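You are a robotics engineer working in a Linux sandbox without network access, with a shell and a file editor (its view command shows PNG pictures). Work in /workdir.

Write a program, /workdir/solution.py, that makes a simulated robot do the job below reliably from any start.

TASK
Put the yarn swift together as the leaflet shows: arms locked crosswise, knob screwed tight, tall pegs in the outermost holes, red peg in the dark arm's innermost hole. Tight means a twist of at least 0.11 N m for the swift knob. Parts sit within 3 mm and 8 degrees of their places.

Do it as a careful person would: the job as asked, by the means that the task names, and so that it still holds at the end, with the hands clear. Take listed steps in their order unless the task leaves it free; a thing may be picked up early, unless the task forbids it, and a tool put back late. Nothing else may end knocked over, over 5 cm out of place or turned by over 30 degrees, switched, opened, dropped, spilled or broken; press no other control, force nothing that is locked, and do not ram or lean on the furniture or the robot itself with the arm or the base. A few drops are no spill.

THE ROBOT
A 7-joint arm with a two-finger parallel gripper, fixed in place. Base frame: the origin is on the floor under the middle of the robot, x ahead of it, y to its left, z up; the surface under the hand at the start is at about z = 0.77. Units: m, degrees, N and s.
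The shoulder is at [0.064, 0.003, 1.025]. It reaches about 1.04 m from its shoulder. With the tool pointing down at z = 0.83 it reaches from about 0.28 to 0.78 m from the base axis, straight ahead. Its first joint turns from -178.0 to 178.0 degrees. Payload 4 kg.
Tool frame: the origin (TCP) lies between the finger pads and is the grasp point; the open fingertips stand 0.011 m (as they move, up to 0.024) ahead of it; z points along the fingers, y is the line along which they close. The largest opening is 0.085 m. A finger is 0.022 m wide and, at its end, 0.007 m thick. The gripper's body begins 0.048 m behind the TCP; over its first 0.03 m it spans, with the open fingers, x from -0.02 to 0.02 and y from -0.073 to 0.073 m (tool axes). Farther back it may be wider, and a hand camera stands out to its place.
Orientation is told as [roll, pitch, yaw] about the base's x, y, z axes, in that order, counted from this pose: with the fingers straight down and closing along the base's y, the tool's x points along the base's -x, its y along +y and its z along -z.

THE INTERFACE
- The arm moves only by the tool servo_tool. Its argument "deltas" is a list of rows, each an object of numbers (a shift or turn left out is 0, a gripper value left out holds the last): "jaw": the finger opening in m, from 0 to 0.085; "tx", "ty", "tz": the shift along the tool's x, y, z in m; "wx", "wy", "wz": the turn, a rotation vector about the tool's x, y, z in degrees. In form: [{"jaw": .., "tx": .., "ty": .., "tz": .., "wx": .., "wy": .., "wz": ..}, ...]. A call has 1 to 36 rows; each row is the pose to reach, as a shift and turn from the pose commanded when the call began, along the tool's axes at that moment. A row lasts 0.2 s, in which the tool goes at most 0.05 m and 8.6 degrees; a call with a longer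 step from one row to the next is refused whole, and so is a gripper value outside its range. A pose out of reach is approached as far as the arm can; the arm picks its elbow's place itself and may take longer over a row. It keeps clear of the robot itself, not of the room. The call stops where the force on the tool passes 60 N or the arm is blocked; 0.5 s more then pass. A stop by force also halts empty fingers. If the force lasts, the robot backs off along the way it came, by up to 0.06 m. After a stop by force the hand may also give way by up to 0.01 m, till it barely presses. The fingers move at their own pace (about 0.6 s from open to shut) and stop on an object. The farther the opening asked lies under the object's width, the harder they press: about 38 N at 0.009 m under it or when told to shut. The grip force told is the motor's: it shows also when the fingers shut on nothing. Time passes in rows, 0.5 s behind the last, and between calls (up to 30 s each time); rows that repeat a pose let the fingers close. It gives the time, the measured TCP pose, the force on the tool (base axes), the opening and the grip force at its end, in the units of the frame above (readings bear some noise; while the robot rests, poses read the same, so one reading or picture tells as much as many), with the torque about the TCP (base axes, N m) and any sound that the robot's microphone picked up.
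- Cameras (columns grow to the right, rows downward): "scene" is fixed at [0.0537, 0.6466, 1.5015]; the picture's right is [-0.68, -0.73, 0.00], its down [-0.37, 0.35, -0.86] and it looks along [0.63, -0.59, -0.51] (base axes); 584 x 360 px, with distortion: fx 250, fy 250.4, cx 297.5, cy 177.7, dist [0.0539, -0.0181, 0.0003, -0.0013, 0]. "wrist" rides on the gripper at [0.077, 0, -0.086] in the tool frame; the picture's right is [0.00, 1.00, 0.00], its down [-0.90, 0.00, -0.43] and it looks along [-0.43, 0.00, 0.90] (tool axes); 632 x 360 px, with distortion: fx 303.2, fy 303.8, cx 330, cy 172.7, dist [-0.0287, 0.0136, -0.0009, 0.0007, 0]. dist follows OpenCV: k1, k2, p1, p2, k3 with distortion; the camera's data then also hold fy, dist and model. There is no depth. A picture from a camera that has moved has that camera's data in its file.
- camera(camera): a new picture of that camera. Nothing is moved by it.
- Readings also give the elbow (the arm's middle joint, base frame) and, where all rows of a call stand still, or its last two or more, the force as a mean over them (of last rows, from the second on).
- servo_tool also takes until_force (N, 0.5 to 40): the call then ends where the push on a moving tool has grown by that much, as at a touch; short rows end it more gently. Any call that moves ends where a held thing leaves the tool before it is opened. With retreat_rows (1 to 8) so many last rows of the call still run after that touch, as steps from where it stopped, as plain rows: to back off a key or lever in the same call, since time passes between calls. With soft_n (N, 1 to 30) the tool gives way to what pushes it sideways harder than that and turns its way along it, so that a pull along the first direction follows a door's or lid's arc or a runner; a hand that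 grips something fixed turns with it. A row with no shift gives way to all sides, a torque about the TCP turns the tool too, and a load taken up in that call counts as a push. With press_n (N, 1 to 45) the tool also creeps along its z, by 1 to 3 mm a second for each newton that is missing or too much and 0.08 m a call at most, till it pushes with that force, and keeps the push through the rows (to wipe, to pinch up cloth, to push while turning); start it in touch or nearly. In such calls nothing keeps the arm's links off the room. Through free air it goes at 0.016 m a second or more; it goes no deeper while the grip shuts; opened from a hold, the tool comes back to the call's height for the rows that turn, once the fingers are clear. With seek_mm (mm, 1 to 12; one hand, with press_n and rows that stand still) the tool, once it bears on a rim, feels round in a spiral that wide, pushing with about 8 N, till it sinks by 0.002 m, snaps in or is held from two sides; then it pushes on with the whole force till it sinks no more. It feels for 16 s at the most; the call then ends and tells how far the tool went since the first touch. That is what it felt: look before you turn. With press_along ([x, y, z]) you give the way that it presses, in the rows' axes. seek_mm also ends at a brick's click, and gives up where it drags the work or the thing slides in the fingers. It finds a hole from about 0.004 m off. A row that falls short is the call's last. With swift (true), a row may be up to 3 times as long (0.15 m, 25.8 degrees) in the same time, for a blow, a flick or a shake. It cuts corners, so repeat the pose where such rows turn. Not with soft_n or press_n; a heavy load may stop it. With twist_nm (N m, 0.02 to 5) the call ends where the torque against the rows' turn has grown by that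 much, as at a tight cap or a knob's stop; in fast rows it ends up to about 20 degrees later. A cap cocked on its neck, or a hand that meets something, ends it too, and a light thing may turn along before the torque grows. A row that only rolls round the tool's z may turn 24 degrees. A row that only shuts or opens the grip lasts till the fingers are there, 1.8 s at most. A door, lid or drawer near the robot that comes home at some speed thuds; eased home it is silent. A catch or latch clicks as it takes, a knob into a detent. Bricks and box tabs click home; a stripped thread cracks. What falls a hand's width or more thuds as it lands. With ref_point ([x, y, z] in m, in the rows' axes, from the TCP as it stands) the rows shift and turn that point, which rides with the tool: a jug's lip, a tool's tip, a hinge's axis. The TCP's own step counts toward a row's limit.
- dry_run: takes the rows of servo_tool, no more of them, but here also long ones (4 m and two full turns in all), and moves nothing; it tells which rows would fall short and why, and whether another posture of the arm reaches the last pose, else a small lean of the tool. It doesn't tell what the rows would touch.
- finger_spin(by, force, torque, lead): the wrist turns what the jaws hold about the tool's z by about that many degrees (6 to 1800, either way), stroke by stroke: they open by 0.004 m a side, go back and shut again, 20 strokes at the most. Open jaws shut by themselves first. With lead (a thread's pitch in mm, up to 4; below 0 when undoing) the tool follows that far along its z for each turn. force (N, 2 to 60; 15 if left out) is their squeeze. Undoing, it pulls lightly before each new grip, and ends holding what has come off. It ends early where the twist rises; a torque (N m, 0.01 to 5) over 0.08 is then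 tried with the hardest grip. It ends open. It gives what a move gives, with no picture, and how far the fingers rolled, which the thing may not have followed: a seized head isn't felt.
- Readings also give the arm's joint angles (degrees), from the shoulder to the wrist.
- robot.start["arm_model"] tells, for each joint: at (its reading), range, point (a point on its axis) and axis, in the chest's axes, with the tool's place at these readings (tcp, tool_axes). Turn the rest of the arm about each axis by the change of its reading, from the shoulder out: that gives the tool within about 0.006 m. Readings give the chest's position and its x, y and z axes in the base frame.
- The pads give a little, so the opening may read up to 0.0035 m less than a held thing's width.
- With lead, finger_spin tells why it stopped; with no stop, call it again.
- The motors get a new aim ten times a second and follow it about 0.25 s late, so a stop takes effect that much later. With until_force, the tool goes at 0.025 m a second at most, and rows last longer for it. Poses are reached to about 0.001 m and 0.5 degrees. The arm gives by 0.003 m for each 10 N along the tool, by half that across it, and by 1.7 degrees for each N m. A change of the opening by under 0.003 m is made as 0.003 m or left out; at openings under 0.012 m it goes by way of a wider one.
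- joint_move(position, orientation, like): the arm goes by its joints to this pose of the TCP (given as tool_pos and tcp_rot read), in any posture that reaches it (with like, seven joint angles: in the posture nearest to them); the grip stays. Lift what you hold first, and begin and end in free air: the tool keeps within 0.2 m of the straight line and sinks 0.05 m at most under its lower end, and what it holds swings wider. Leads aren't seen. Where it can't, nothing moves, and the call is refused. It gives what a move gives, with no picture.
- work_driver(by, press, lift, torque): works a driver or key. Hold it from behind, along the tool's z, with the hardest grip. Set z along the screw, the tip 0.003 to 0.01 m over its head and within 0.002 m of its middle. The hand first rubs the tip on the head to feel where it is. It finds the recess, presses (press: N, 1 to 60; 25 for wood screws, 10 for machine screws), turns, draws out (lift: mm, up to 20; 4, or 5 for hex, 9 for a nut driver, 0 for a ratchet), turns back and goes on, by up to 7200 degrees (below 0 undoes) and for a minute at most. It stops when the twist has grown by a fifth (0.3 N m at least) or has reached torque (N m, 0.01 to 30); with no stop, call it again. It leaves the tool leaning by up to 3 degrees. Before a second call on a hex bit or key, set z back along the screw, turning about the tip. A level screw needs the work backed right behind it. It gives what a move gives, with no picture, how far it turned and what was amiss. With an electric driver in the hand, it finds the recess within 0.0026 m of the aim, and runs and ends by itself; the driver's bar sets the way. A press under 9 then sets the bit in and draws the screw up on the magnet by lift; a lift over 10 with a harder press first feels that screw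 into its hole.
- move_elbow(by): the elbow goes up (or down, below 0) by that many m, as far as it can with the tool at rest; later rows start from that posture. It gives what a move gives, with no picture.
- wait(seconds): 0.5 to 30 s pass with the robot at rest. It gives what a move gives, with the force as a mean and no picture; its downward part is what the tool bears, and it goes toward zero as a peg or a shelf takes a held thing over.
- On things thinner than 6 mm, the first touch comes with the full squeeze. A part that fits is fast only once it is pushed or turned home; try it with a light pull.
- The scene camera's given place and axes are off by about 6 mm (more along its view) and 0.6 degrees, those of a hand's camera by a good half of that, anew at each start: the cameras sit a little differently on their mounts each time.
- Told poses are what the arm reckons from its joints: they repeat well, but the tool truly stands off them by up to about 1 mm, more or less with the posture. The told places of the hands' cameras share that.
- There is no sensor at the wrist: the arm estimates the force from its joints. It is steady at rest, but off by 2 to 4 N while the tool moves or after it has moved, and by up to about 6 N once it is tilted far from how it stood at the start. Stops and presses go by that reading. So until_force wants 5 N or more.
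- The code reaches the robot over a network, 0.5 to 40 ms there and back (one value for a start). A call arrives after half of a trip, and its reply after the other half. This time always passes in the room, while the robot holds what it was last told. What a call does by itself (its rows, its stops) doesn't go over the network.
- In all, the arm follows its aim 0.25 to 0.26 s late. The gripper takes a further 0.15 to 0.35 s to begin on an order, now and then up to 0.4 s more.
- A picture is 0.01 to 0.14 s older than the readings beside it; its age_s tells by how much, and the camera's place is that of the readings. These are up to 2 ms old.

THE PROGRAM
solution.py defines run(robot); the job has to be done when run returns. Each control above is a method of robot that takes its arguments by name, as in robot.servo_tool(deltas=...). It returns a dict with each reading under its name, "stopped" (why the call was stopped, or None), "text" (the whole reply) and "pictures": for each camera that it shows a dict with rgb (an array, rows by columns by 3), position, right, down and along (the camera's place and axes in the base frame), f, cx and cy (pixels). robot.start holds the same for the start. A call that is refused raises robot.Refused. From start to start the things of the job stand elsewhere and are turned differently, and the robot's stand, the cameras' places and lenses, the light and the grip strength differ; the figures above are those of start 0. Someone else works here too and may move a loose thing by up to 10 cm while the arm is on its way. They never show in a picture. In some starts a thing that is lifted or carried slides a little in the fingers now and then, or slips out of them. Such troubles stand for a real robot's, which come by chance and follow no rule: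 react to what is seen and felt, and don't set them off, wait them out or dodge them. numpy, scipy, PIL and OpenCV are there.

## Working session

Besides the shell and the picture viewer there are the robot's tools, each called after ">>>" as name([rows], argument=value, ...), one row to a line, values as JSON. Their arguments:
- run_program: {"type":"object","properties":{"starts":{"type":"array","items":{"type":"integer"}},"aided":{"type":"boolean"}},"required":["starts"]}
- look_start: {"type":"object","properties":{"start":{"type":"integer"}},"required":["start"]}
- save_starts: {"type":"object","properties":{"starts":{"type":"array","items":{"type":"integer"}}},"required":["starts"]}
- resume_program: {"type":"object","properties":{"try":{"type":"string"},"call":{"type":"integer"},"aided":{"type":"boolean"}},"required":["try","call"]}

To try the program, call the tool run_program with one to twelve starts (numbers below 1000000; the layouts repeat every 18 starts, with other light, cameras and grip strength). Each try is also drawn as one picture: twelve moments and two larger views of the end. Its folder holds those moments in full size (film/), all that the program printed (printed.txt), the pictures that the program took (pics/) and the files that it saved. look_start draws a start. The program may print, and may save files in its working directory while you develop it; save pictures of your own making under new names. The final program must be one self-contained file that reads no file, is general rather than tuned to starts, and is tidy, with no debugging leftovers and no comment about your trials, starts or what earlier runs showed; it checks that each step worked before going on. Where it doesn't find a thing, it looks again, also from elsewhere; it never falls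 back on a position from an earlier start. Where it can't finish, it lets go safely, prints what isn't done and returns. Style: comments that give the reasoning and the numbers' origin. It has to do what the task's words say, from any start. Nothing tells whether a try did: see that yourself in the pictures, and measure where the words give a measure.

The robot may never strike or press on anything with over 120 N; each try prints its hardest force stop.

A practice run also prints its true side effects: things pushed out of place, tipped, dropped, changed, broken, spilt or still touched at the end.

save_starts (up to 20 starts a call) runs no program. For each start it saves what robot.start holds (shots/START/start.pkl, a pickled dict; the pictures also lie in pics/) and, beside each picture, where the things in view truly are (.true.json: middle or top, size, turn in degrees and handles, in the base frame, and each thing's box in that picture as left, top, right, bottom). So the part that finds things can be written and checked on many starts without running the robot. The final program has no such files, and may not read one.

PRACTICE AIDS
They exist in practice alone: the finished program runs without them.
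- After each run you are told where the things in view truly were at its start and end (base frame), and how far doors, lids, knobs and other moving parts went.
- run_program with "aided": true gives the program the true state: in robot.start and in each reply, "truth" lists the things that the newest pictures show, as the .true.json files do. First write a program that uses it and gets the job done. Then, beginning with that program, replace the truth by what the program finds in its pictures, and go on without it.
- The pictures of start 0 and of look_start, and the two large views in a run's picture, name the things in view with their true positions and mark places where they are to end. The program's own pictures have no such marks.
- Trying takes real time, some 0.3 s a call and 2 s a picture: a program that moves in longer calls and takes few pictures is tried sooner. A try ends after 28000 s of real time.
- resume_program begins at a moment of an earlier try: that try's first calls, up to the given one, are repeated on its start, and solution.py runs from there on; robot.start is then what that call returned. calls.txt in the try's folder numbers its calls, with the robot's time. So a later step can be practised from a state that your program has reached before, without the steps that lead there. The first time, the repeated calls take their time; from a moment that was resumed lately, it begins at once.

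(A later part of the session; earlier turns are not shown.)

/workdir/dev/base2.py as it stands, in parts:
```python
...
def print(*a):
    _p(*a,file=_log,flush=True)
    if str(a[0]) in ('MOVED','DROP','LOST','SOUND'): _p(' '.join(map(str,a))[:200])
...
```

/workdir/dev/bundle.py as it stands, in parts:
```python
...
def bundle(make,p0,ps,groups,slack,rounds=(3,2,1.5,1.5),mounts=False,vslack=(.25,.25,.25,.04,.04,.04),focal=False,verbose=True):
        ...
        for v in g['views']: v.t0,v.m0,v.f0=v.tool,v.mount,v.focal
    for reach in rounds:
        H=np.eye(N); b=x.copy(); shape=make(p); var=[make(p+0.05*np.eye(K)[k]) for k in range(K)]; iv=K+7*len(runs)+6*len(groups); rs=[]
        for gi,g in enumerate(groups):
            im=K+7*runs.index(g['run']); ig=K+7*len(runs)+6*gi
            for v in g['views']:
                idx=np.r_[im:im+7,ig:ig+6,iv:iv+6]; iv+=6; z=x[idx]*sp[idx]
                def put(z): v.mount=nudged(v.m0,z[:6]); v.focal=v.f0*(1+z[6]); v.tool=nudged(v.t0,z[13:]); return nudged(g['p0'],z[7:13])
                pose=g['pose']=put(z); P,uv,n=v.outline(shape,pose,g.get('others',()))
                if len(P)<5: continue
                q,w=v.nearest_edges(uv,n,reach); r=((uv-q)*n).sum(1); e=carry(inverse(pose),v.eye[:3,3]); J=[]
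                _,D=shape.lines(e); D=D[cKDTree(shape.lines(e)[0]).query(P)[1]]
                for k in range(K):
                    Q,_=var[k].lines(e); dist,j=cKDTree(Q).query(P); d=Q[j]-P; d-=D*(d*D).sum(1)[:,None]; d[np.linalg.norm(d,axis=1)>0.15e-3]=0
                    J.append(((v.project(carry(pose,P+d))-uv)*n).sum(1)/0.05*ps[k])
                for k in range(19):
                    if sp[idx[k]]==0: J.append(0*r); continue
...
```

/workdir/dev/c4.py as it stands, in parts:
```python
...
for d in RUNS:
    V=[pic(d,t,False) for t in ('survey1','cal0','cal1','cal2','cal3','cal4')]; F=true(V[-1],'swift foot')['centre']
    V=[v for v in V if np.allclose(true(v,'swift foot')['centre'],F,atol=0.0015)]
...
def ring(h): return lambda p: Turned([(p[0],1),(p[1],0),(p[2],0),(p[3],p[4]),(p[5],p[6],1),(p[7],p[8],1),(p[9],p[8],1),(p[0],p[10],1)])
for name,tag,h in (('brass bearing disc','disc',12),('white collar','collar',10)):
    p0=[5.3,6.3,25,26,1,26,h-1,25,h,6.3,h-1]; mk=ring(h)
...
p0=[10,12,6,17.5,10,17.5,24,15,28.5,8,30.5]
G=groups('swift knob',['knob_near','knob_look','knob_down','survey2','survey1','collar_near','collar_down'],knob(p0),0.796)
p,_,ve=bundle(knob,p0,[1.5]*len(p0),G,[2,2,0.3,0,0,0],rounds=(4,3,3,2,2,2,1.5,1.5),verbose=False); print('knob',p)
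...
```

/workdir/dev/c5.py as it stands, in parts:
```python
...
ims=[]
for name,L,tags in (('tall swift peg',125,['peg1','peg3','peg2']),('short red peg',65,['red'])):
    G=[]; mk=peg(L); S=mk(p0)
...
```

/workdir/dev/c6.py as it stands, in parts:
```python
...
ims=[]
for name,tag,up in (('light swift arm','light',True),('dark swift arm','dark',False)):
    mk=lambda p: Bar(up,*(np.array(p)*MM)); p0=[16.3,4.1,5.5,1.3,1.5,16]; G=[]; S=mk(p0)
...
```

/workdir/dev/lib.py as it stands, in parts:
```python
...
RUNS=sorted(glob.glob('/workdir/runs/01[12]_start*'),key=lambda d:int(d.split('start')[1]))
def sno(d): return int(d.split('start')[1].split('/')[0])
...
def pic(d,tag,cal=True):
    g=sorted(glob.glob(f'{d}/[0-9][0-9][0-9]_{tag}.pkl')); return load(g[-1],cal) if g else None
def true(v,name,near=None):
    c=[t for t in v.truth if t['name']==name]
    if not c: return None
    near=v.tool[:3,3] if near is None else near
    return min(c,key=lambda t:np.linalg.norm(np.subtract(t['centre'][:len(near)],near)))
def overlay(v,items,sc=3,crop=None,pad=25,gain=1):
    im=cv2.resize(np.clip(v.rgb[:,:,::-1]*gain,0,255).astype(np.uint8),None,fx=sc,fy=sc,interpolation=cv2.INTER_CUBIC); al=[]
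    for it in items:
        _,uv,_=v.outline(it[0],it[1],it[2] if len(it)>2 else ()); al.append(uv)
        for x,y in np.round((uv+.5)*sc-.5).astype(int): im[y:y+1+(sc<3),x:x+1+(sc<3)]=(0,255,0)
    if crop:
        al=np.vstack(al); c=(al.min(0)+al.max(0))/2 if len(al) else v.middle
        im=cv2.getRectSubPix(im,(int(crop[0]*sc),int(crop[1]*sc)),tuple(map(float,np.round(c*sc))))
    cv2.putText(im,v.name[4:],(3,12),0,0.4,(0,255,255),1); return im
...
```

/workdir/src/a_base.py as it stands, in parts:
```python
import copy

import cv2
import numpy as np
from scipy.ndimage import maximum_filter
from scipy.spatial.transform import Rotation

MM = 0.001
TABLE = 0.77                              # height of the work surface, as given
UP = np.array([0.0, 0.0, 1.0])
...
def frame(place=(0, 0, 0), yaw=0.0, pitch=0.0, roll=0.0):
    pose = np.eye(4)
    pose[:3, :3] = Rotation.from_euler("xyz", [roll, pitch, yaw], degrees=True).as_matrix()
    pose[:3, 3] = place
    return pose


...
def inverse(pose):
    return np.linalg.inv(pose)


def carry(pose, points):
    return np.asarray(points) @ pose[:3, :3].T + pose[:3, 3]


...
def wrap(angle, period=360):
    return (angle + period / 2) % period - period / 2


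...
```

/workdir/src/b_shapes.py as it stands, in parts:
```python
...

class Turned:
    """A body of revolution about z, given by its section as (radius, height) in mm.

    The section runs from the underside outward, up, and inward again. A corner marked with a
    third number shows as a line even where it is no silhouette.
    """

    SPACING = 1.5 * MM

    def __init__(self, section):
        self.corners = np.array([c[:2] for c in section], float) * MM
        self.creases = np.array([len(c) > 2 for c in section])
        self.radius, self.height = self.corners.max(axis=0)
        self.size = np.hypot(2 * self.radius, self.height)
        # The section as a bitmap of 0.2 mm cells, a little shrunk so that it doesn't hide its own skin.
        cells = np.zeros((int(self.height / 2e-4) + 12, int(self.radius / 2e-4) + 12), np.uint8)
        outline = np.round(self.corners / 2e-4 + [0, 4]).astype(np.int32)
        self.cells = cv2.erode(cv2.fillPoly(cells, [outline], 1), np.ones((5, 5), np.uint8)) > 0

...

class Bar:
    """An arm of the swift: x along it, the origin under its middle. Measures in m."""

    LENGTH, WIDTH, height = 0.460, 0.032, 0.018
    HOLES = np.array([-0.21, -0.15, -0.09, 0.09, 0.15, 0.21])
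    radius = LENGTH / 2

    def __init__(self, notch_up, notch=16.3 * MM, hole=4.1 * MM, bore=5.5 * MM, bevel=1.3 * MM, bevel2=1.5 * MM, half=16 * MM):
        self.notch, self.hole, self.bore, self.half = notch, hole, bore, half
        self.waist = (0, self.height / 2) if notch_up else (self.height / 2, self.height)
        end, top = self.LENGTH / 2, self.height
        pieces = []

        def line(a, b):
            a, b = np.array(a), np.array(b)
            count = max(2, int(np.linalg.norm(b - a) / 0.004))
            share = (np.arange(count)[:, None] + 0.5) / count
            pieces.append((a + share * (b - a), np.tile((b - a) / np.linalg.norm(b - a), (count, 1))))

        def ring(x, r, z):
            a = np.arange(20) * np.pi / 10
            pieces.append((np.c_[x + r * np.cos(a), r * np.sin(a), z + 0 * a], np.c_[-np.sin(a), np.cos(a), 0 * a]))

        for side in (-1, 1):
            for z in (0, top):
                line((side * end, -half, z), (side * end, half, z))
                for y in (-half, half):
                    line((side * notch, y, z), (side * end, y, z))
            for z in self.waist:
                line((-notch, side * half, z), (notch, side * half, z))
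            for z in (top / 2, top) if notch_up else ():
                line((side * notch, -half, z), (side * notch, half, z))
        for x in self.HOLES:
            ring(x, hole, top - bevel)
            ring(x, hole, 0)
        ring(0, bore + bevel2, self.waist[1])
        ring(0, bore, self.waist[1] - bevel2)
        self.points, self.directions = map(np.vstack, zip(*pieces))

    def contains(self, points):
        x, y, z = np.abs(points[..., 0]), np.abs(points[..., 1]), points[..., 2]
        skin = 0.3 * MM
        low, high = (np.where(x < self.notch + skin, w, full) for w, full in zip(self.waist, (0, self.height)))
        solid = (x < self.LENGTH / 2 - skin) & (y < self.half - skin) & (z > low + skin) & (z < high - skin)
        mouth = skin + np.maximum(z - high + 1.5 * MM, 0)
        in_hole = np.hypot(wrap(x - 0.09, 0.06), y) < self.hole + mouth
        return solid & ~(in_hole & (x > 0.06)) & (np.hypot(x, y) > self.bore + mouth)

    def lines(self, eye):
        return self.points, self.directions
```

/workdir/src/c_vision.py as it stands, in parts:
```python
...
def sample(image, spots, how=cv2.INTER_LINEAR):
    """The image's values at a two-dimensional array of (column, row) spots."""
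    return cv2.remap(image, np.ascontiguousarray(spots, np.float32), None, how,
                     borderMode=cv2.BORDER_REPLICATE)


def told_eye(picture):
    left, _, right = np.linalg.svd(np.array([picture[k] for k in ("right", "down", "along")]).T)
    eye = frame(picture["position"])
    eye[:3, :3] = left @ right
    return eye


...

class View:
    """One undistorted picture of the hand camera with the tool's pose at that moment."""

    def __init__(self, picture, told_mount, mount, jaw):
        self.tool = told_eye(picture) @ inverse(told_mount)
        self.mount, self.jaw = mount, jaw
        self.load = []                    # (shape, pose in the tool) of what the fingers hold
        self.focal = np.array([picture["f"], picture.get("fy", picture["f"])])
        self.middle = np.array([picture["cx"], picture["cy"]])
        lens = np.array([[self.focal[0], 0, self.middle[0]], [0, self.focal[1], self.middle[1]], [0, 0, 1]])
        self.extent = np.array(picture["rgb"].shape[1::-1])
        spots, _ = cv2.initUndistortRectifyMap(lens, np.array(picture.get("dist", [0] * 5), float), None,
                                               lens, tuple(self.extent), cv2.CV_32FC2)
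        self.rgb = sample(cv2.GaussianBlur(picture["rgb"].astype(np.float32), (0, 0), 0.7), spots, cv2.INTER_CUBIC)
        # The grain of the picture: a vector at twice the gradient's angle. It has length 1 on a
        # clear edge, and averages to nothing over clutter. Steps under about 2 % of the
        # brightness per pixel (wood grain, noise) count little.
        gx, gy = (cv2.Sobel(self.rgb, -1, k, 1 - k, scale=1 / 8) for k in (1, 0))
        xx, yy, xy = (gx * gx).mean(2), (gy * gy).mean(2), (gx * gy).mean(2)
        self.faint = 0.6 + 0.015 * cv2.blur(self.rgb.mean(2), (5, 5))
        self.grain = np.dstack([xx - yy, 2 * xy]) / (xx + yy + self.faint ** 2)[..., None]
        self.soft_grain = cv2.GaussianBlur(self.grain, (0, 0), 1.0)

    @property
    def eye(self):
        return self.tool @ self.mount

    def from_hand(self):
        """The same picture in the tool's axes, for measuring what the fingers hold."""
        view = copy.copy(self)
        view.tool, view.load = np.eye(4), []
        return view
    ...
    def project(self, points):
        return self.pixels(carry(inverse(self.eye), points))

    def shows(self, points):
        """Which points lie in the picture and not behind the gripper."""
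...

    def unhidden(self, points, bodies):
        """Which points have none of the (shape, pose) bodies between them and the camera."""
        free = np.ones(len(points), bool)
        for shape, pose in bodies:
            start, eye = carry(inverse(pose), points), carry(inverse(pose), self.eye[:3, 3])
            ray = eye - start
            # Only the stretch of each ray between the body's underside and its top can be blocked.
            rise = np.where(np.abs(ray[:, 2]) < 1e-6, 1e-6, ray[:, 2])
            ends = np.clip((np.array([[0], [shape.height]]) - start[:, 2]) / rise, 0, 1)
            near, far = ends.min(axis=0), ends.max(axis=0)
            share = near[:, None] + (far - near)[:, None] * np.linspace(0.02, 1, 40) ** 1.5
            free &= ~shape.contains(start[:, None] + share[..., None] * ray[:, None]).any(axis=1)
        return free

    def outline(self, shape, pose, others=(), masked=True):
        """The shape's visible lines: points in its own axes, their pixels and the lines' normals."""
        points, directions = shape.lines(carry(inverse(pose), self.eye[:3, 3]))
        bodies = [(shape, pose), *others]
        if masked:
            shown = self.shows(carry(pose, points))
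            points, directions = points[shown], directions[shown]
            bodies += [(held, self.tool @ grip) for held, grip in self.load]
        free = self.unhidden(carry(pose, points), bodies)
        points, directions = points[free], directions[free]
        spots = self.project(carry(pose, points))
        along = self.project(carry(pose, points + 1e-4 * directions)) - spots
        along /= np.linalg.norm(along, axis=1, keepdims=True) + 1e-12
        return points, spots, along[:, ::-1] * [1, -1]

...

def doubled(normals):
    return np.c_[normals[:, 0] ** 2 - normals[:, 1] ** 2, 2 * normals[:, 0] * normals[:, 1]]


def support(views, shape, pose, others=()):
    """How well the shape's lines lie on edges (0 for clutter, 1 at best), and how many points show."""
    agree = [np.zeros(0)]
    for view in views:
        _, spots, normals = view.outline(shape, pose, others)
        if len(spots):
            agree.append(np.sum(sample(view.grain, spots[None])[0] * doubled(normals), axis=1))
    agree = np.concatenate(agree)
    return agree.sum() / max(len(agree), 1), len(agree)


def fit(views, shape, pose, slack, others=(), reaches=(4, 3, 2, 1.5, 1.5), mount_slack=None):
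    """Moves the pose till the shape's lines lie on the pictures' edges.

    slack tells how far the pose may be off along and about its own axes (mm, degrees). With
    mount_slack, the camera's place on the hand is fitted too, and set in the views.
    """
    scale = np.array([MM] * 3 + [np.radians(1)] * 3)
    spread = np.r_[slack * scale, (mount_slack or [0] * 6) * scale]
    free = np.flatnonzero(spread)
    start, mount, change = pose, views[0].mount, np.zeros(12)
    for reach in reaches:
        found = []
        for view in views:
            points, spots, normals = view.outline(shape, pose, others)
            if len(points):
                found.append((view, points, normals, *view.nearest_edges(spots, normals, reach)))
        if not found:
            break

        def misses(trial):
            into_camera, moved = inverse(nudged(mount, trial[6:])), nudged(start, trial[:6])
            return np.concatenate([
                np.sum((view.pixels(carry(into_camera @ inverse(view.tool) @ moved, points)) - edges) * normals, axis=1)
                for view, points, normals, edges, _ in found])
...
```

View /workdir/dev/v.png

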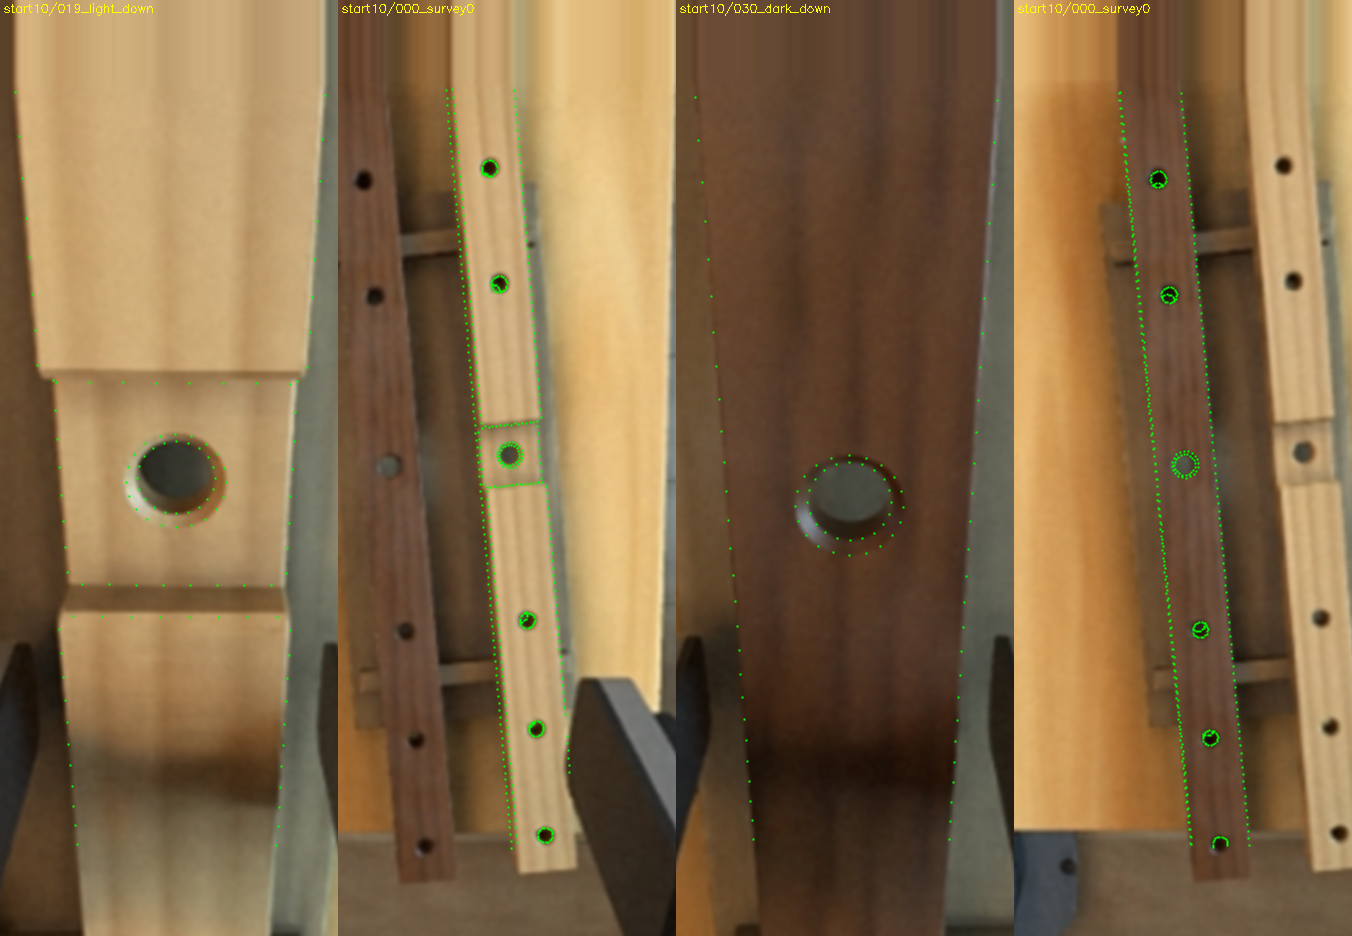

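```bash
cd /workdir/src; python - <<'E'
s=open('b_shapes.py').read()
i=s.index('class Bar')
s=s[:i]+'''class Bar:
    """An arm of the swift: x runs along it, and the origin lies under its middle."""

    radius, HALF_WIDTH, height = 230 * MM, 16 * MM, 18 * MM
    HOLES = np.array([-210, -150, -90, 90, 150, 210]) * MM
    HOLE, BORE, NOTCH, BEVEL = 4.1 * MM, 5.5 * MM, 16.3 * MM, 1.5 * MM     # radii, half length, depth

    def __init__(self, notch_up):
        end, half, top = self.radius, self.HALF_WIDTH, self.height
        self.waist = (0, top / 2) if notch_up else (top / 2, top)    # what the notch leaves of the height
        pieces = []

        def line(a, b, spacing):
            run = np.subtract(b, a)
            count = int(np.linalg.norm(run) / spacing)
            share = (np.arange(count)[:, None] + 0.5) / count
            pieces.append((a + share * run, np.tile(run / np.linalg.norm(run), (count, 1))))

        def ring(x, r, z):
            a = np.arange(20) * np.pi / 10
            pieces.append((np.c_[x + r * np.cos(a), r * np.sin(a), z + 0 * a], np.c_[-np.sin(a), np.cos(a), 0 * a]))

        for side in (-1, 1):
            for z, waist in zip((0, top), self.waist):
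                line((side * end, -half, z), (side * end, half, z), 2 * MM)
                line((-self.NOTCH, side * half, waist), (self.NOTCH, side * half, waist), 4 * MM)
                for y in (-half, half):
                    line((side * self.NOTCH, y, z), (side * end, y, z), 4 * MM)
            if notch_up:
                for x, z in ((self.NOTCH, top / 2), (self.NOTCH, top - self.BEVEL), (self.NOTCH + self.BEVEL, top)):
                    line((side * x, -half, z), (side * x, half, z), 3 * MM)
        for x in self.HOLES:
            ring(x, self.HOLE, top - 1 * MM)
            ring(x, self.HOLE, 1 * MM)
        ring(0, self.BORE + self.BEVEL, self.waist[1])
        ring(0, self.BORE, self.waist[1] - self.BEVEL)
        ring(0, self.BORE, self.waist[0] + self.BEVEL)
        self.points, self.directions = map(np.vstack, zip(*pieces))

    def contains(self, points):
        x, y, z = np.abs(points[..., 0]), np.abs(points[..., 1]), points[..., 2]
        skin = 0.3 * MM
        low, high = (np.where(x < self.NOTCH + self.BEVEL, w, full) for w, full in zip(self.waist, (0, self.height)))
        solid = (x < self.radius - skin) & (y < self.HALF_WIDTH - skin) & (z > low + skin) & (z < high - skin)
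        mouth = skin + np.maximum(z - high + self.BEVEL, 0)
        in_hole = (x > 0.06) & (np.hypot(wrap(x - 0.09, 0.06), y) < self.HOLE + mouth)
        return solid & ~in_hole & (np.hypot(x, y) > self.BORE + mouth)

    def lines(self, eye):
        return self.points, self.directions


def washer(height):
    return Turned([(5.3, 1), (6.3, 0), (24.8, 0), (25.7, 1), (25.8, height - 1, 1), (24.9, height, 1),
                   (6.3, height, 1), (5.3, height - 1, 1)])


def peg(length):
    return Turned([(0, 0), (2.4, 0), (3.9, 3.5), (3.9, 17), (7.9, 17), (7.9, length - 22), (6.1, length - 16),
                   (8.1, length - 7), (5, length, 1), (0, length)])


# The parts' measures, taken from close pictures of the hand camera.
FOOT = Turned([(0, 0), (76.1, 0), (76.7, 11), (74, 12, 1), (73.8, 18), (73, 21.3), (60, 26), (34, 28), (27, 42),
               (27.3, 50, 1), (4.9, 50, 1), (4.9, 91.5), (4, 92), (4, 103.5), (3.3, 105.5), (0, 105.5)])
KNOB = Turned([(0, 0), (10, 0), (13, 5), (17.3, 12.5), (17.9, 23), (15, 30, 1), (8, 31), (0, 31)])
DISC, COLLAR = washer(12), washer(10)
LIGHT_ARM, DARK_ARM = Bar(notch_up=True), Bar(notch_up=False)
TALL_PEG, RED_PEG = peg(125), peg(65)


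'''
s=s.replace("        self.size = np.hypot(2 * self.radius, self.height)\n","")
open('b_shapes.py','w').write(s)

s=open('c_vision.py').read()
old=s[s.index("        # The grain of the picture"):s.index("    @property")]
s=s.replace(old,"        self.faint = faint_slope(self.rgb)\n        self.grain = grain(self.rgb)\n\n")
s=s.replace("def told_eye(picture):",'''def faint_slope(rgb):
    """The change per pixel that noise and wood grain reach: about 2 % of the brightness."""
    return 0.6 + 0.015 * cv2.blur(rgb.mean(axis=2), (5, 5))


def grain(rgb):
    """A vector at twice the gradient's angle: 1 long on a clear edge, nothing on average over clutter."""
    gx, gy = (cv2.Sobel(rgb, -1, k, 1 - k, scale=1 / 8) for k in (1, 0))
    xx, yy, xy = (gx * gx).mean(axis=2), (gy * gy).mean(axis=2), (gx * gy).mean(axis=2)
    return np.dstack([xx - yy, 2 * xy]) / (xx + yy + faint_slope(rgb) ** 2)[..., None]


def told_eye(picture):''')
# occlusion as a free function
old=s[s.index("    def unhidden"):s.index("    def outline")]
s=s.replace(old,"")
s=s.replace("class View:",'''def unhidden(points, eye, bodies):
    """Which points have none of the (shape, pose) bodies between them and the eye."""
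    free = np.ones(len(points), bool)
    for shape, pose in bodies:
        start = carry(inverse(pose), points)
        ray = carry(inverse(pose), eye) - start
        # Only the stretch of each ray between the body's underside and its top can be blocked.
        rise = np.where(np.abs(ray[:, 2]) < 1e-6, 1e-6, ray[:, 2])
        ends = np.clip((np.array([[0], [shape.height]]) - start[:, 2]) / rise, 0, 1)
        near, far = ends.min(axis=0), ends.max(axis=0)
        share = near[:, None] + (far - near)[:, None] * np.linspace(0.02, 1, 40) ** 1.5
        free &= ~shape.contains(start[:, None] + share[..., None] * ray[:, None]).any(axis=1)
    return free


class View:''')
old=s[s.index("    def outline"):s.index("        spots = self.project(carry(pose, points))\n        along")]
s=s.replace(old,'''    def outline(self, shape, pose, others=()):
        """The shape's visible lines: points in its own axes, their pixels and the lines' normals."""
        eye = self.eye[:3, 3]
        points, directions = shape.lines(carry(inverse(pose), eye))
        bodies = [(shape, pose), *others] + [(held, self.tool @ grip) for held, grip in self.load]
        shown = np.flatnonzero(self.shows(carry(pose, points)))
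        shown = shown[unhidden(carry(pose, points[shown]), eye, bodies)]
        points, directions = points[shown], directions[shown]
''')
s+='''def guesses(views, shape, stances, middle, span, count):
    """The likeliest poses within span of middle: stances (poses over the origin), shifted.

    The pictures are laid flat at the heights of the lines that the shape shows from above, and
    their grain is matched with those lines at every place at once.
    """
    depth = min(np.linalg.norm(view.eye[:3, 3] - [*middle, TABLE]) for view in views)
    fine = min(depth, 0.36) / views[0].focal[0]          # what a pixel covers
    pool = 3 if shape.radius > 0.1 else 2
    reach = int(max(shape.radius, shape.height) / (fine * pool)) + 2
    half = int(span / (fine * pool)) + reach
    steps = (np.arange(pool * (2 * half + 1)) - pool * half - (pool - 1) / 2) * fine
    ground = np.dstack(np.meshgrid(middle[0] + steps, middle[1] + steps))

    @functools.cache
    def flat(level):
        points = np.dstack([ground, np.full(ground.shape[:2], level)]).astype(np.float32)
        total, seen = 0, 0
        for view in views:
            shown = view.shows(points[pool // 2::pool, pool // 2::pool])
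            laid = grain(sample(view.rgb, view.project(points)))
            total = total + cv2.resize(laid, shown.shape, interpolation=cv2.INTER_AREA) @ [1, 1j] * shown
            seen = seen + shown
        return (total / (seen + 0.3)).astype(np.complex64)

    best, chosen = np.full((2 * half + 1,) * 2, -np.inf), np.zeros((2 * half + 1,) * 2, int)
    for k, stance in enumerate(stances):
        above = stance[:3, 3] + 10 * UP
        points, directions = shape.lines(carry(inverse(stance), above))
        points, directions = carry(stance, points), directions @ stance[:3, :3].T
        shown = unhidden(points, above, [(shape, stance)]) & (points[:, 2] > points[:, 2].max() - 0.09)
        points, directions = points[shown], directions[shown]
        levels = np.round((points[:, 2] - points[:, 2].max()) / 0.006)
        score = 0
        for level in np.unique(levels):
            mine = levels == level
            if mine.mean() > 0.1:
                cols, rows = (reach - np.round(points[mine, :2] / (fine * pool))).astype(int).T
                lines = np.zeros((2 * reach + 1,) * 2, np.complex64)
                np.add.at(lines, (rows, cols), -np.conj(directions[mine, :2] @ [1, 1j]) ** 2 / len(points))
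                score = score + fftconvolve(flat(round(np.median(points[mine, 2]), 3)), lines, "same").real
        chosen[score > best] = k
        best = np.maximum(best, score)
    best, chosen = (a[reach:-reach, reach:-reach] for a in (best, chosen))
    rows, cols = np.nonzero(best == maximum_filter(best, 7))
    order = np.argsort(-best[rows, cols])[:count]
    places = middle + (np.c_[cols, rows][order] - half + reach) * fine * pool
    return [frame([*place, 0]) @ stances[k] for place, k in zip(places, chosen[rows, cols][order])]


def colour(views, shape, pose, others=()):
    """The middle colour inside the shape's outline."""
    spots = [(view, view.outline(shape, pose, others)[1]) for view in views]
    inside = [sample(view.rgb, (s + s.mean(axis=0))[None] / 2)[0] for view, s in spots if len(s)]
    return np.median(np.vstack(inside), axis=0)


'''
open('c_vision.py','w').write(s)
s=open('a_base.py').read()
s=s.replace("import copy\n","import copy\nimport functools\n").replace("from scipy.spatial","from scipy.signal import fftconvolve\nfrom scipy.spatial")
open('a_base.py','w').write(s)
E
cd ../dev; cat > c7.py <<'E'
from lib import *
import sys
P={'swift foot':(FOOT,[frame([0,0,TABLE])],[3,3,1,0,0,0]),
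 'brass bearing disc':(DISC,[frame([0,0,z]) for z in(TABLE,.796)],[3,3,1,0,0,0]),
 'swift knob':(KNOB,[frame([0,0,z]) for z in(TABLE,.796)],[3,3,1,0,0,0]),
 'tall swift peg':(TALL_PEG,[frame([0,0,.779])],[3,3,1,.5,.5,0]),
 'short red peg':(RED_PEG,[frame([0,0,.779])],[3,3,1,.5,.5,0]),
 'light swift arm':(LIGHT_ARM,[frame([0,0,.79],y) for y in np.arange(-90,90,1.5)],[3,3,1,0,0,1]),
 'dark swift arm':(DARK_ARM,[frame([0,0,.79],y) for y in np.arange(-90,90,1.5)],[3,3,1,0,0,1])}
for d in [RUNS[int(k)] for k in sys.argv[1:]]:
    V=[pic(d,f'survey{k}') for k in range(3)]; T=[t for v in V for t in v.truth]
    for name,(S,st,sl) in P.items():
        t0=time.time(); G=guesses(V,S,st,np.array([0.55,0.05]),0.55,20); t1=time.time()-t0; out=[]
        for i,g in enumerate(G):
            p=fit(V,S,g,sl,reaches=(3,2,1.5)); s,n=support(V,S,p); c=carry(p,[0,0,S.height/2])
            hit=min(T,key=lambda t:np.linalg.norm(c-t['centre'])); e=np.linalg.norm(c-hit['centre'])
            out.append((s,n,i,hit['name'].replace('swift ','')[:5] if e<0.004 else '-'))
        out.sort(reverse=True); print(sno(d),name[:10],f'{t1:.1f}s {time.time()-t0-t1:.1f}s',' '.join(f'{h}#{i}:{s:.2f}/{n}' for s,n,i,h in out[:7]))
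E
python c7.py 0 7
```

```text
0 swift foot 2.0s 0.7s foot#1:0.80/966 -#13:0.32/760 -#11:0.23/638 -#2:0.22/936 -#14:0.22/795 -#0:0.19/913 -#3:0.19/927
0 brass bear 1.0s 0.4s white#0:0.95/631 brass#1:0.85/636 -#2:0.52/636 -#3:0.51/639 -#4:0.36/277 -#5:0.33/651 -#8:0.32/659
0 swift knob 2.0s 0.3s knob#0:0.82/291 -#12:0.42/291 -#7:0.42/281 -#6:0.42/292 -#11:0.40/287 -#1:0.40/295 -#9:0.39/282
0 tall swift 2.0s 0.4s -#7:0.29/310 -#5:0.21/328 -#3:0.20/351 -#15:0.18/208 -#8:0.18/339 -#0:0.18/344 -#11:0.16/305
0 short red  1.6s 0.4s short#0:0.70/253 -#1:0.41/239 -#16:0.33/130 -#10:0.25/253 -#15:0.24/155 -#8:0.20/244 -#18:0.19/216
0 light swif 3.1s 0.5s light#0:0.79/970 dark #1:0.59/985 -#2:0.48/1023 -#14:0.47/820 -#5:0.47/1006 -#11:0.44/890 -#17:0.43/833
0 dark swift 3.3s 0.4s dark #0:0.77/865 light#1:0.76/850 -#2:0.61/903 -#11:0.60/718 -#5:0.58/885 -#8:0.56/904 -#12:0.56/732
9 swift foot 1.9s 0.6s foot#0:0.73/994 -#6:0.36/895 -#15:0.26/749 -#2:0.23/817 -#16:0.23/854 -#1:0.21/877 -#4:0.20/878
9 brass bear 1.0s 0.4s white#0:0.94/643 brass#1:0.80/632 -#3:0.49/621 -#2:0.46/647 -#7:0.37/516 -#4:0.37/542 -#9:0.34/329
9 swift knob 1.9s 0.3s knob#0:0.82/237 -#1:0.64/228 -#8:0.43/291 -#4:0.43/291 -#6:0.42/290 -#19:0.39/287 -#10:0.39/296
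9 tall swift 2.1s 0.4s -#10:0.48/373 -#7:0.31/249 -#16:0.30/370 -#0:0.27/334 -#8:0.27/319 -#15:0.27/391 -#17:0.25/315
9 short red  1.7s 0.3s short#2:0.64/180 -#4:0.35/125 -#14:0.34/253 -#5:0.33/179 -#13:0.32/125 -#8:0.32/234 -#17:0.28/253
9 light swif 3.3s 0.5s light#0:0.80/998 dark #5:0.59/929 -#4:0.51/958 -#6:0.49/1005 -#2:0.47/984 -#11:0.46/931 -#16:0.43/894
9 dark swift 3.4s 0.4s light#0:0.79/877 dark #2:0.75/809 -#4:0.64/838 -#8:0.62/885 -#13:0.61/734 -#6:0.59/801 -#19:0.58/689/workdir/src/b_shapes.py:41: RuntimeWarning: divide by zero encountered in scalar divide
  grazing = (r + dr / dh * (eye[2] - h)) / away if dh > 0 else 1
```

```bash
cd /workdir/src; python - <<'E'
s=open('b_shapes.py').read()
old=s[s.index("    def lines(self, eye):\n        \"\"\"Points"):s.index("class Bar")]
s=s.replace(old,'''    def lines(self, eye):
        """Points and directions of the creases and of the silhouette as seen from eye."""
        away, toward = np.hypot(eye[0], eye[1]), np.arctan2(eye[1], eye[0])
        run = np.roll(self.corners, -1, axis=0) - self.corners
        pieces = []
        for k, ((r, h), (dr, dh)) in enumerate(zip(self.corners, run)):
            if r == 0:
                continue
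            count = int(np.clip(2 * np.pi * r / self.SPACING, 20, 120))
            a = np.arange(count) * 2 * np.pi / count
            facing = [up * (away * np.cos(a - toward) - r) > out * (eye[2] - h) for out, up in (run[k - 1], run[k])]
            pieces.append(ring(0, r, h, a[facing[0] | facing[1] if self.creases[k] else facing[0] ^ facing[1]]))
            if dh > 0 and away < 1e-6:      # seen along the axis, a long wall is edge-on all round
                pieces += [ring(0, r, z, a) for z in np.arange(h + 0.015, h + dh, 0.015) if dr == 0]
            elif dh > 0 and abs(grazing := (r + dr / dh * (eye[2] - h)) / away) < 1:
                for side in toward + np.arccos(grazing) * np.array([-1, 1]):
                    out = np.array([np.cos(side), np.sin(side), 0])
                    pieces.append(line(r * out + h * UP, (r + dr) * out + (h + dh) * UP, self.SPACING))
        return [np.vstack(column) for column in zip(*pieces)]


''')
old=s[s.index("        def line(a, b"):s.index("        for side in (-1, 1):")]
s=s.replace("        pieces = []\n\n"+old,"        pieces = []\n")
s=s.replace("class Turned:",'''def line(a, b, spacing):
    run = np.subtract(b, a)
    count = max(1, int(np.linalg.norm(run) / spacing))
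    return a + (np.arange(count)[:, None] + 0.5) / count * run, np.tile(run / np.linalg.norm(run), (count, 1))


def ring(x, r, z, a=np.arange(20) * np.pi / 10):
    return np.c_[x + r * np.cos(a), r * np.sin(a), z + 0 * a], np.c_[-np.sin(a), np.cos(a), 0 * a]


class Turned:''')
old=s[s.index("        for side in (-1, 1):"):s.index("        self.points, self.directions =")]
s=s.replace(old,'''        for side in (-1, 1):
            for z, waist in zip((0, top), self.waist):
                pieces += [line((side * end, -half, z), (side * end, half, z), 2 * MM),
                           line((-self.NOTCH, side * half, waist), (self.NOTCH, side * half, waist), 4 * MM)]
                pieces += [line((side * self.NOTCH, y, z), (side * end, y, z), 4 * MM) for y in (-half, half)]
            if notch_up:
                for x, z in ((self.NOTCH, top / 2), (self.NOTCH, top - self.BEVEL), (self.NOTCH + self.BEVEL, top)):
                    pieces.append(line((side * x, -half, z), (side * x, half, z), 3 * MM))
        pieces += [ring(x, self.HOLE, z) for x in self.HOLES for z in (1 * MM, top - 1 * MM)]
        pieces += [ring(0, self.BORE + self.BEVEL, self.waist[1]), ring(0, self.BORE, self.waist[1] - self.BEVEL),
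                   ring(0, self.BORE, self.waist[0] + self.BEVEL)]
''')
s=s.replace("    SPACING = 1.5 * MM\n","    AXIS, SPACING = 2, 1.5 * MM\n").replace("    radius, HALF_WIDTH, height = 230 * MM, 16 * MM, 18 * MM\n","    AXIS = 0\n    radius, HALF_WIDTH, height = 230 * MM, 16 * MM, 18 * MM\n")
open('b_shapes.py','w').write(s)
s=open('c_vision.py').read()
s=s.replace("        return points, spots, along[:, ::-1] * [1, -1]","        return Outline(points, spots, along[:, ::-1] * [1, -1], np.abs(directions[:, shape.AXIS]) < 0.98)")
s=s.replace('''        """The shape's visible lines: points in its own axes, their pixels and the lines' normals."""\n''','')
s=s.replace("class View:",'''# A shape's visible lines: points in its own axes, their pixels, the lines' normals in the
# picture, and which of them run across the shape's length.
Outline = collections.namedtuple("Outline", "points spots normals across")


class View:''')
old=s[s.index("def doubled"):s.index("def fit(")]
s=s.replace(old,'''def support(views, shape, pose, others=()):
    """How well the shape's lines lie on edges: 0 over clutter or out of sight, 1 at best.

    Lines across the shape count double, since the long ones also match where it is shifted lengthwise.
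    """
    agree, across = [np.zeros(5)], [np.ones(5, bool)]
    for view in views:
        seen = view.outline(shape, pose, others)
        if len(seen.spots):
            agree.append(((sample(view.grain, seen.spots[None])[0] @ [1, 1j]) / (seen.normals @ [1, 1j]) ** 2).real)
            across.append(seen.across)
    agree, across = np.concatenate(agree), np.concatenate(across)
    return (agree.mean() + agree[across].mean()) / 2


''')
s=s.replace("points, spots, normals = view.outline(shape, pose, others)\n            if len(points):\n                found","points, spots, normals, _ = view.outline(shape, pose, others)\n            if len(points):\n                found")
s=s.replace("view.outline(shape, pose, others)[1])","view.outline(shape, pose, others).spots)").replace("if mine.mean() > 0.1:","if mine.mean() > 0.07:")
open('c_vision.py','w').write(s)
s=open('a_base.py').read(); s=s.replace("import copy\n","import collections\nimport copy\n"); open('a_base.py','w').write(s)
E
cd ../dev; sed -i 's/_,uv,_=v.outline/_,uv,_,_=v.outline/' lib.py; sed -i 's/P,uv,n=v.outline/P,uv,n,_=v.outline/' bundle.py
sed -i "s/s,n=support(V,S,p)/s=support(V,S,p); n=0/; s#:{s:.2f}/{n}#:{s:.2f}#" c7.py; python c7.py 1 2 3 4 > /tmp/a.txt & python c7.py 9 10 11 15 > /tmp/b.txt; wait; cat /tmp/a.txt /tmp/b.txt | sort -k2,3 -s | cut -c1-130
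```

```text
1 brass bear 2.0s 0.4s white#0:0.86 brass#1:0.78 -#2:0.47 -#4:0.45 -#6:0.41 -#3:0.40 -#10:0.38
4 brass bear 2.0s 0.4s white#0:0.93 brass#1:0.87 -#2:0.50 -#4:0.46 -#3:0.42 -#5:0.39 -#8:0.38
5 brass bear 1.8s 0.4s white#0:0.93 brass#1:0.86 -#3:0.51 -#2:0.48 -#6:0.42 -#7:0.39 -#4:0.39
6 brass bear 2.0s 0.4s white#0:0.93 brass#1:0.87 -#2:0.52 -#3:0.52 -#5:0.38 -#7:0.32 -#4:0.31
11 brass bear 2.1s 0.4s white#0:0.93 brass#1:0.87 -#3:0.52 -#2:0.49 -#10:0.41 -#8:0.39 -#5:0.39
12 brass bear 2.0s 0.4s white#0:0.94 brass#1:0.84 -#2:0.55 -#3:0.51 -#5:0.44 -#8:0.38 -#12:0.34
13 brass bear 2.1s 0.4s white#0:0.92 -#2:0.83 brass#1:0.82 -#10:0.51 -#11:0.51 -#3:0.49 -#5:0.37
17 brass bear 1.9s 0.4s white#0:0.93 brass#1:0.83 -#2:0.78 -#3:0.52 -#7:0.43 -#6:0.40 -#4:0.35
1 dark swift 3.5s 0.4s light#0:0.66 dark #1:0.65 -#3:0.44 -#14:0.42 -#10:0.41 -#2:0.39 -#15:0.37
4 dark swift 3.4s 0.4s dark #1:0.74 light#0:0.72 -#2:0.52 -#5:0.46 -#16:0.43 -#15:0.41 -#9:0.39
5 dark swift 3.3s 0.5s dark #1:0.72 light#0:0.65 -#6:0.40 -#4:0.35 -#10:0.31 -#13:0.29 -#9:0.28
6 dark swift 3.2s 0.4s light#1:0.71 dark #0:0.69 -#13:0.48 -#4:0.45 -#6:0.42 -#12:0.37 -#15:0.35
11 dark swift 3.5s 0.5s light#0:0.73 dark #3:0.72 -#1:0.45 -#15:0.44 -#9:0.31 -#17:0.29 -#12:0.29
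12 dark swift 3.5s 0.4s dark #0:0.73 light#1:0.73 -#3:0.53 -#11:0.42 -#6:0.42 -#15:0.41 -#13:0.40
13 dark swift 3.4s 0.5s light#0:0.72 dark #1:0.72 -#3:0.46 -#10:0.39 -#4:0.39 -#5:0.39 -#17:0.38
17 dark swift 3.3s 0.4s light#0:0.75 dark #1:0.71 -#2:0.49 -#10:0.45 -#6:0.44 -#9:0.38 -#17:0.37
1 light swif 4.8s 0.5s light#0:0.61 dark #1:0.39 -#18:0.28 -#9:0.27 -#3:0.27 -#14:0.20 -#11:0.20
4 light swif 5.0s 0.5s light#0:0.75 dark #1:0.46 -#2:0.33 -#6:0.32 -#16:0.30 -#14:0.27 -#10:0.24
5 light swif 5.0s 0.4s light#0:0.73 dark #1:0.41 -#8:0.25 -#2:0.20 -#7:0.20 -#14:0.18 -#5:0.17
6 light swif 4.8s 0.5s light#0:0.76 dark #1:0.44 -#10:0.31 -#5:0.30 -#7:0.29 -#16:0.21 -#4:0.20
11 light swif 5.1s 0.5s light#0:0.75 dark #5:0.43 -#18:0.29 -#14:0.28 -#1:0.27 -#7:0.23 -#4:0.18
12 light swif 5.0s 0.5s light#0:0.74 dark #1:0.44 -#5:0.36 -#8:0.30 -#12:0.29 -#7:0.28 -#14:0.22
13 light swif 4.9s 0.5s light#0:0.76 dark #1:0.45 -#3:0.30 -#10:0.26 -#11:0.25 -#16:0.22 -#5:0.21
17 light swif 4.7s 0.5s light#0:0.77 dark #1:0.43 -#15:0.39 -#2:0.30 -#9:0.28 -#7:0.28 -#3:0.23
1 short red  2.5s 0.4s -#0:0.56 -#19:0.37 -#3:0.37 -#2:0.36 -#4:0.36 -#14:0.36 -#1:0.27
4 short red  2.3s 0.4s short#0:0.70 -#4:0.31 -#6:0.31 -#1:0.30 -#7:0.28 -#11:0.25 -#9:0.24
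5 short red  2.1s 0.4s short#1:0.61 -#3:0.54 -#2:0.43 -#15:0.39 -#5:0.39 -#0:0.39 -#12:0.26
6 short red  2.3s 0.4s short#0:0.67 -#8:0.42 -#12:0.35 -#10:0.31 -#14:0.28 -#17:0.26 -#3:0.23
11 short red  2.4s 0.4s short#1:0.63 -#2:0.44 -#11:0.39 -#19:0.37 -#18:0.34 -#0:0.31 -#8:0.31
12 short red  2.3s 0.4s short#0:0.64 -#4:0.42 -#6:0.32 -#18:0.28 -#3:0.25 -#9:0.23 -#5:0.23
13 short red  2.3s 0.4s short#0:0.65 -#16:0.48 -#9:0.38 -#17:0.35 -#11:0.32 -#7:0.31 -#10:0.29
17 short red  2.3s 0.3s short#1:0.69 -#6:0.54 -#3:0.47 -#2:0.40 -#0:0.36 -#7:0.33 -#12:0.30
1 swift foot 3.6s 0.8s foot#3:0.65 -#13:0.31 -#1:0.18 -#4:0.18 -#0:0.17 -#2:0.13 -#15:0.12
4 swift foot 3.2s 0.7s foot#0:0.74 -#13:0.37 -#9:0.26 -#4:0.17 -#2:0.17 -#8:0.17 -#1:0.17
5 swift foot 3.1s 0.7s foot#1:0.77 -#9:0.36 -#16:0.27 -#0:0.22 -#6:0.21 -#2:0.21 -#4:0.20
6 swift foot 3.2s 0.7s foot#1:0.74 -#0:0.24 -#2:0.19 -#5:0.17 -#3:0.16 -#4:0.13 -#13:0.11
11 swift foot 3.3s 0.7s foot#1:0.75 -#8:0.34 -#0:0.25 -#7:0.19 -#3:0.18 -#2:0.18 -#4:0.17
12 swift foot 3.3s 0.6s foot#1:0.75 -#4:0.31 -#0:0.25 -#9:0.22 -#18:0.21 -#2:0.19 -#3:0.19
13 swift foot 3.4s 0.6s foot#1:0.84 -#0:0.25 -#2:0.24 -#3:0.20 -#6:0.18 -#4:0.18 -#10:0.15
17 swift foot 3.2s 0.7s foot#0:0.81 -#5:0.41 -#15:0.36 -#6:0.22 -#3:0.20 -#2:0.18 -#4:0.17
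1 swift knob 2.1s 0.3s -#0:0.71 -#1:0.42 -#2:0.40 -#4:0.38 -#8:0.37 -#3:0.36 -#13:0.35
4 swift knob 2.1s 0.3s knob#0:0.84 -#7:0.42 -#1:0.42 -#11:0.41 -#3:0.39 -#4:0.38 -#2:0.38
5 swift knob 2.1s 0.3s knob#0:0.76 -#5:0.43 -#3:0.43 -#2:0.41 -#14:0.41 -#11:0.40 -#4:0.39
6 swift knob 1.9s 0.3s knob#0:0.80 -#13:0.55 -#6:0.44 -#11:0.43 -#2:0.41 -#7:0.41 -#9:0.41
11 swift knob 2.1s 0.3s knob#0:0.78 -#3:0.41 -#4:0.41 -#5:0.41 -#2:0.40 -#18:0.39 -#10:0.39
12 swift knob 1.9s 0.3s knob#0:0.82 -#4:0.42 -#11:0.41 -#5:0.41 -#17:0.40 -#9:0.39 -#14:0.39
13 swift knob 2.1s 0.3s knob#1:0.80 -#0:0.69 -#12:0.53 -#19:0.50 -#4:0.45 -#11:0.42 -#5:0.42
17 swift knob 1.9s 0.3s knob#0:0.77 -#5:0.43 -#3:0.42 -#12:0.42 -#14:0.39 -#2:0.39 -#4:0.37
1 tall swift 4.8s 0.4s -#2:0.56 -#6:0.48 tall #17:0.47 -#3:0.44 tall #8:0.40 -#16:0.35 -#11:0.30
4 tall swift 4.8s 0.4s tall #1:0.59 tall #3:0.53 tall #6:0.48 tall #4:0.47 -#0:0.39 -#9:0.30 -#11:0.30
5 tall swift 4.4s 0.4s tall #5:0.58 tall #4:0.55 tall #2:0.47 -#0:0.37 -#8:0.30 -#14:0.27 -#7:0.25
6 tall swift 4.6s 0.4s tall #5:0.55 tall #12:0.46 -#13:0.38 -#6:0.34 -#16:0.30 -#14:0.28 -#15:0.27
11 tall swift 5.0s 0.4s tall #1:0.62 tall #3:0.56 tall #4:0.56 -#0:0.35 -#16:0.30 -#13:0.28 -#15:0.27
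12 tall swift 4.8s 0.4s tall #5:0.54 -#13:0.32 -#17:0.30 -#12:0.27 -#18:0.27 -#11:0.22 -#14:0.22
13 tall swift 4.6s 0.4s tall #10:0.58 tall #12:0.56 -#14:0.28 -#2:0.28 -#19:0.26 -#1:0.21 -#7:0.17
17 tall swift 4.6s 0.4s tall #1:0.57 tall #2:0.49 -#7:0.48 tall #5:0.47 -#13:0.27 -#17:0.21 -#3:0.21
```

```bash
cd /workdir/dev; cat > c8.py <<'E'
from lib import *
SH={'swift foot':FOOT,'brass bearing disc':DISC,'white collar':COLLAR,'swift knob':KNOB,'tall swift peg':TALL_PEG,'short red peg':RED_PEG,'light swift arm':LIGHT_ARM,'dark swift arm':DARK_ARM}
TAG={'brass bearing disc':'disc','white collar':'collar','swift knob':'knob','tall swift peg':'peg3','short red peg':'red','light swift arm':'light','dark swift arm':'dark'}
res={}
for d in RUNS:
    if sno(d) in (4,6,17): continue
    SV=[pic(d,f'survey{k}') for k in range(3)]; tab=np.median(SV[1].rgb[60:200,200:430].reshape(-1,3),axis=0); res.setdefault(('table',''),[]).append(np.r_[tab,0])
    for name,tag in TAG.items():
        S=SH[name]
        for st in ('far','_look','_near','_down','_done'):
            v=pic(d,tag+st) if st!='far' else SV[0 if 'arm' in name else 2]
            t=v and true(v,name)
            if not t: continue
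            p=fit([v],S,frame([*t['centre'][:2],t['foot_top_z'][0]],t['yaw']),[1,1,.5,.3,.3,1]); c=colour([v],S,p)
            res.setdefault((tag,st),[]).append(np.r_[c,support([v],S,p)])
for k,a in res.items():
    a=np.array(a); c=a[:,:3]; f=np.c_[c[:,1]/c[:,0],c[:,2]/c[:,0],c[:,2]/c[:,1],c.mean(1),a[:,3]]
    print(f'{k[0]+k[1]:12s}',' '.join(f'{n} {lo:.2f}-{hi:.2f}' for n,lo,hi in zip(('g/r','b/r','b/g','v','sup'),f.min(0),f.max(0))))
E
python c8.py
```

```text
Traceback (most recent call last):
  File "/workdir/dev/c8.py", line 14, in <module>
    p=fit([v],S,frame([*t['centre'][:2],t['foot_top_z'][0]],t['yaw']),[1,1,.5,.3,.3,1]); c=colour([v],S,p)
                                                                                           ~~~~~~^^^^^^^^^
  File "/workdir/src/c_vision.py", line 244, in colour
    return np.median(np.vstack(inside), axis=0)
                     ~~~~~~~~~^^^^^^^^
ValueError: need at least one array to concatenate
```

```bash
cd /workdir; ls runs/012_start14/film; python dev/show.py runs/012_start14/film/*09*.png -c 1 -s 1.5 2>/dev/null || true
```

```text
00_0s.png
01_19s.png
02_39s.png
03_57s.png
04_77s.png
05_96s.png
06_109s.png
07_129s.png
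08_153s.png
09_335s.png
10_394s.png
11_463s.png
```

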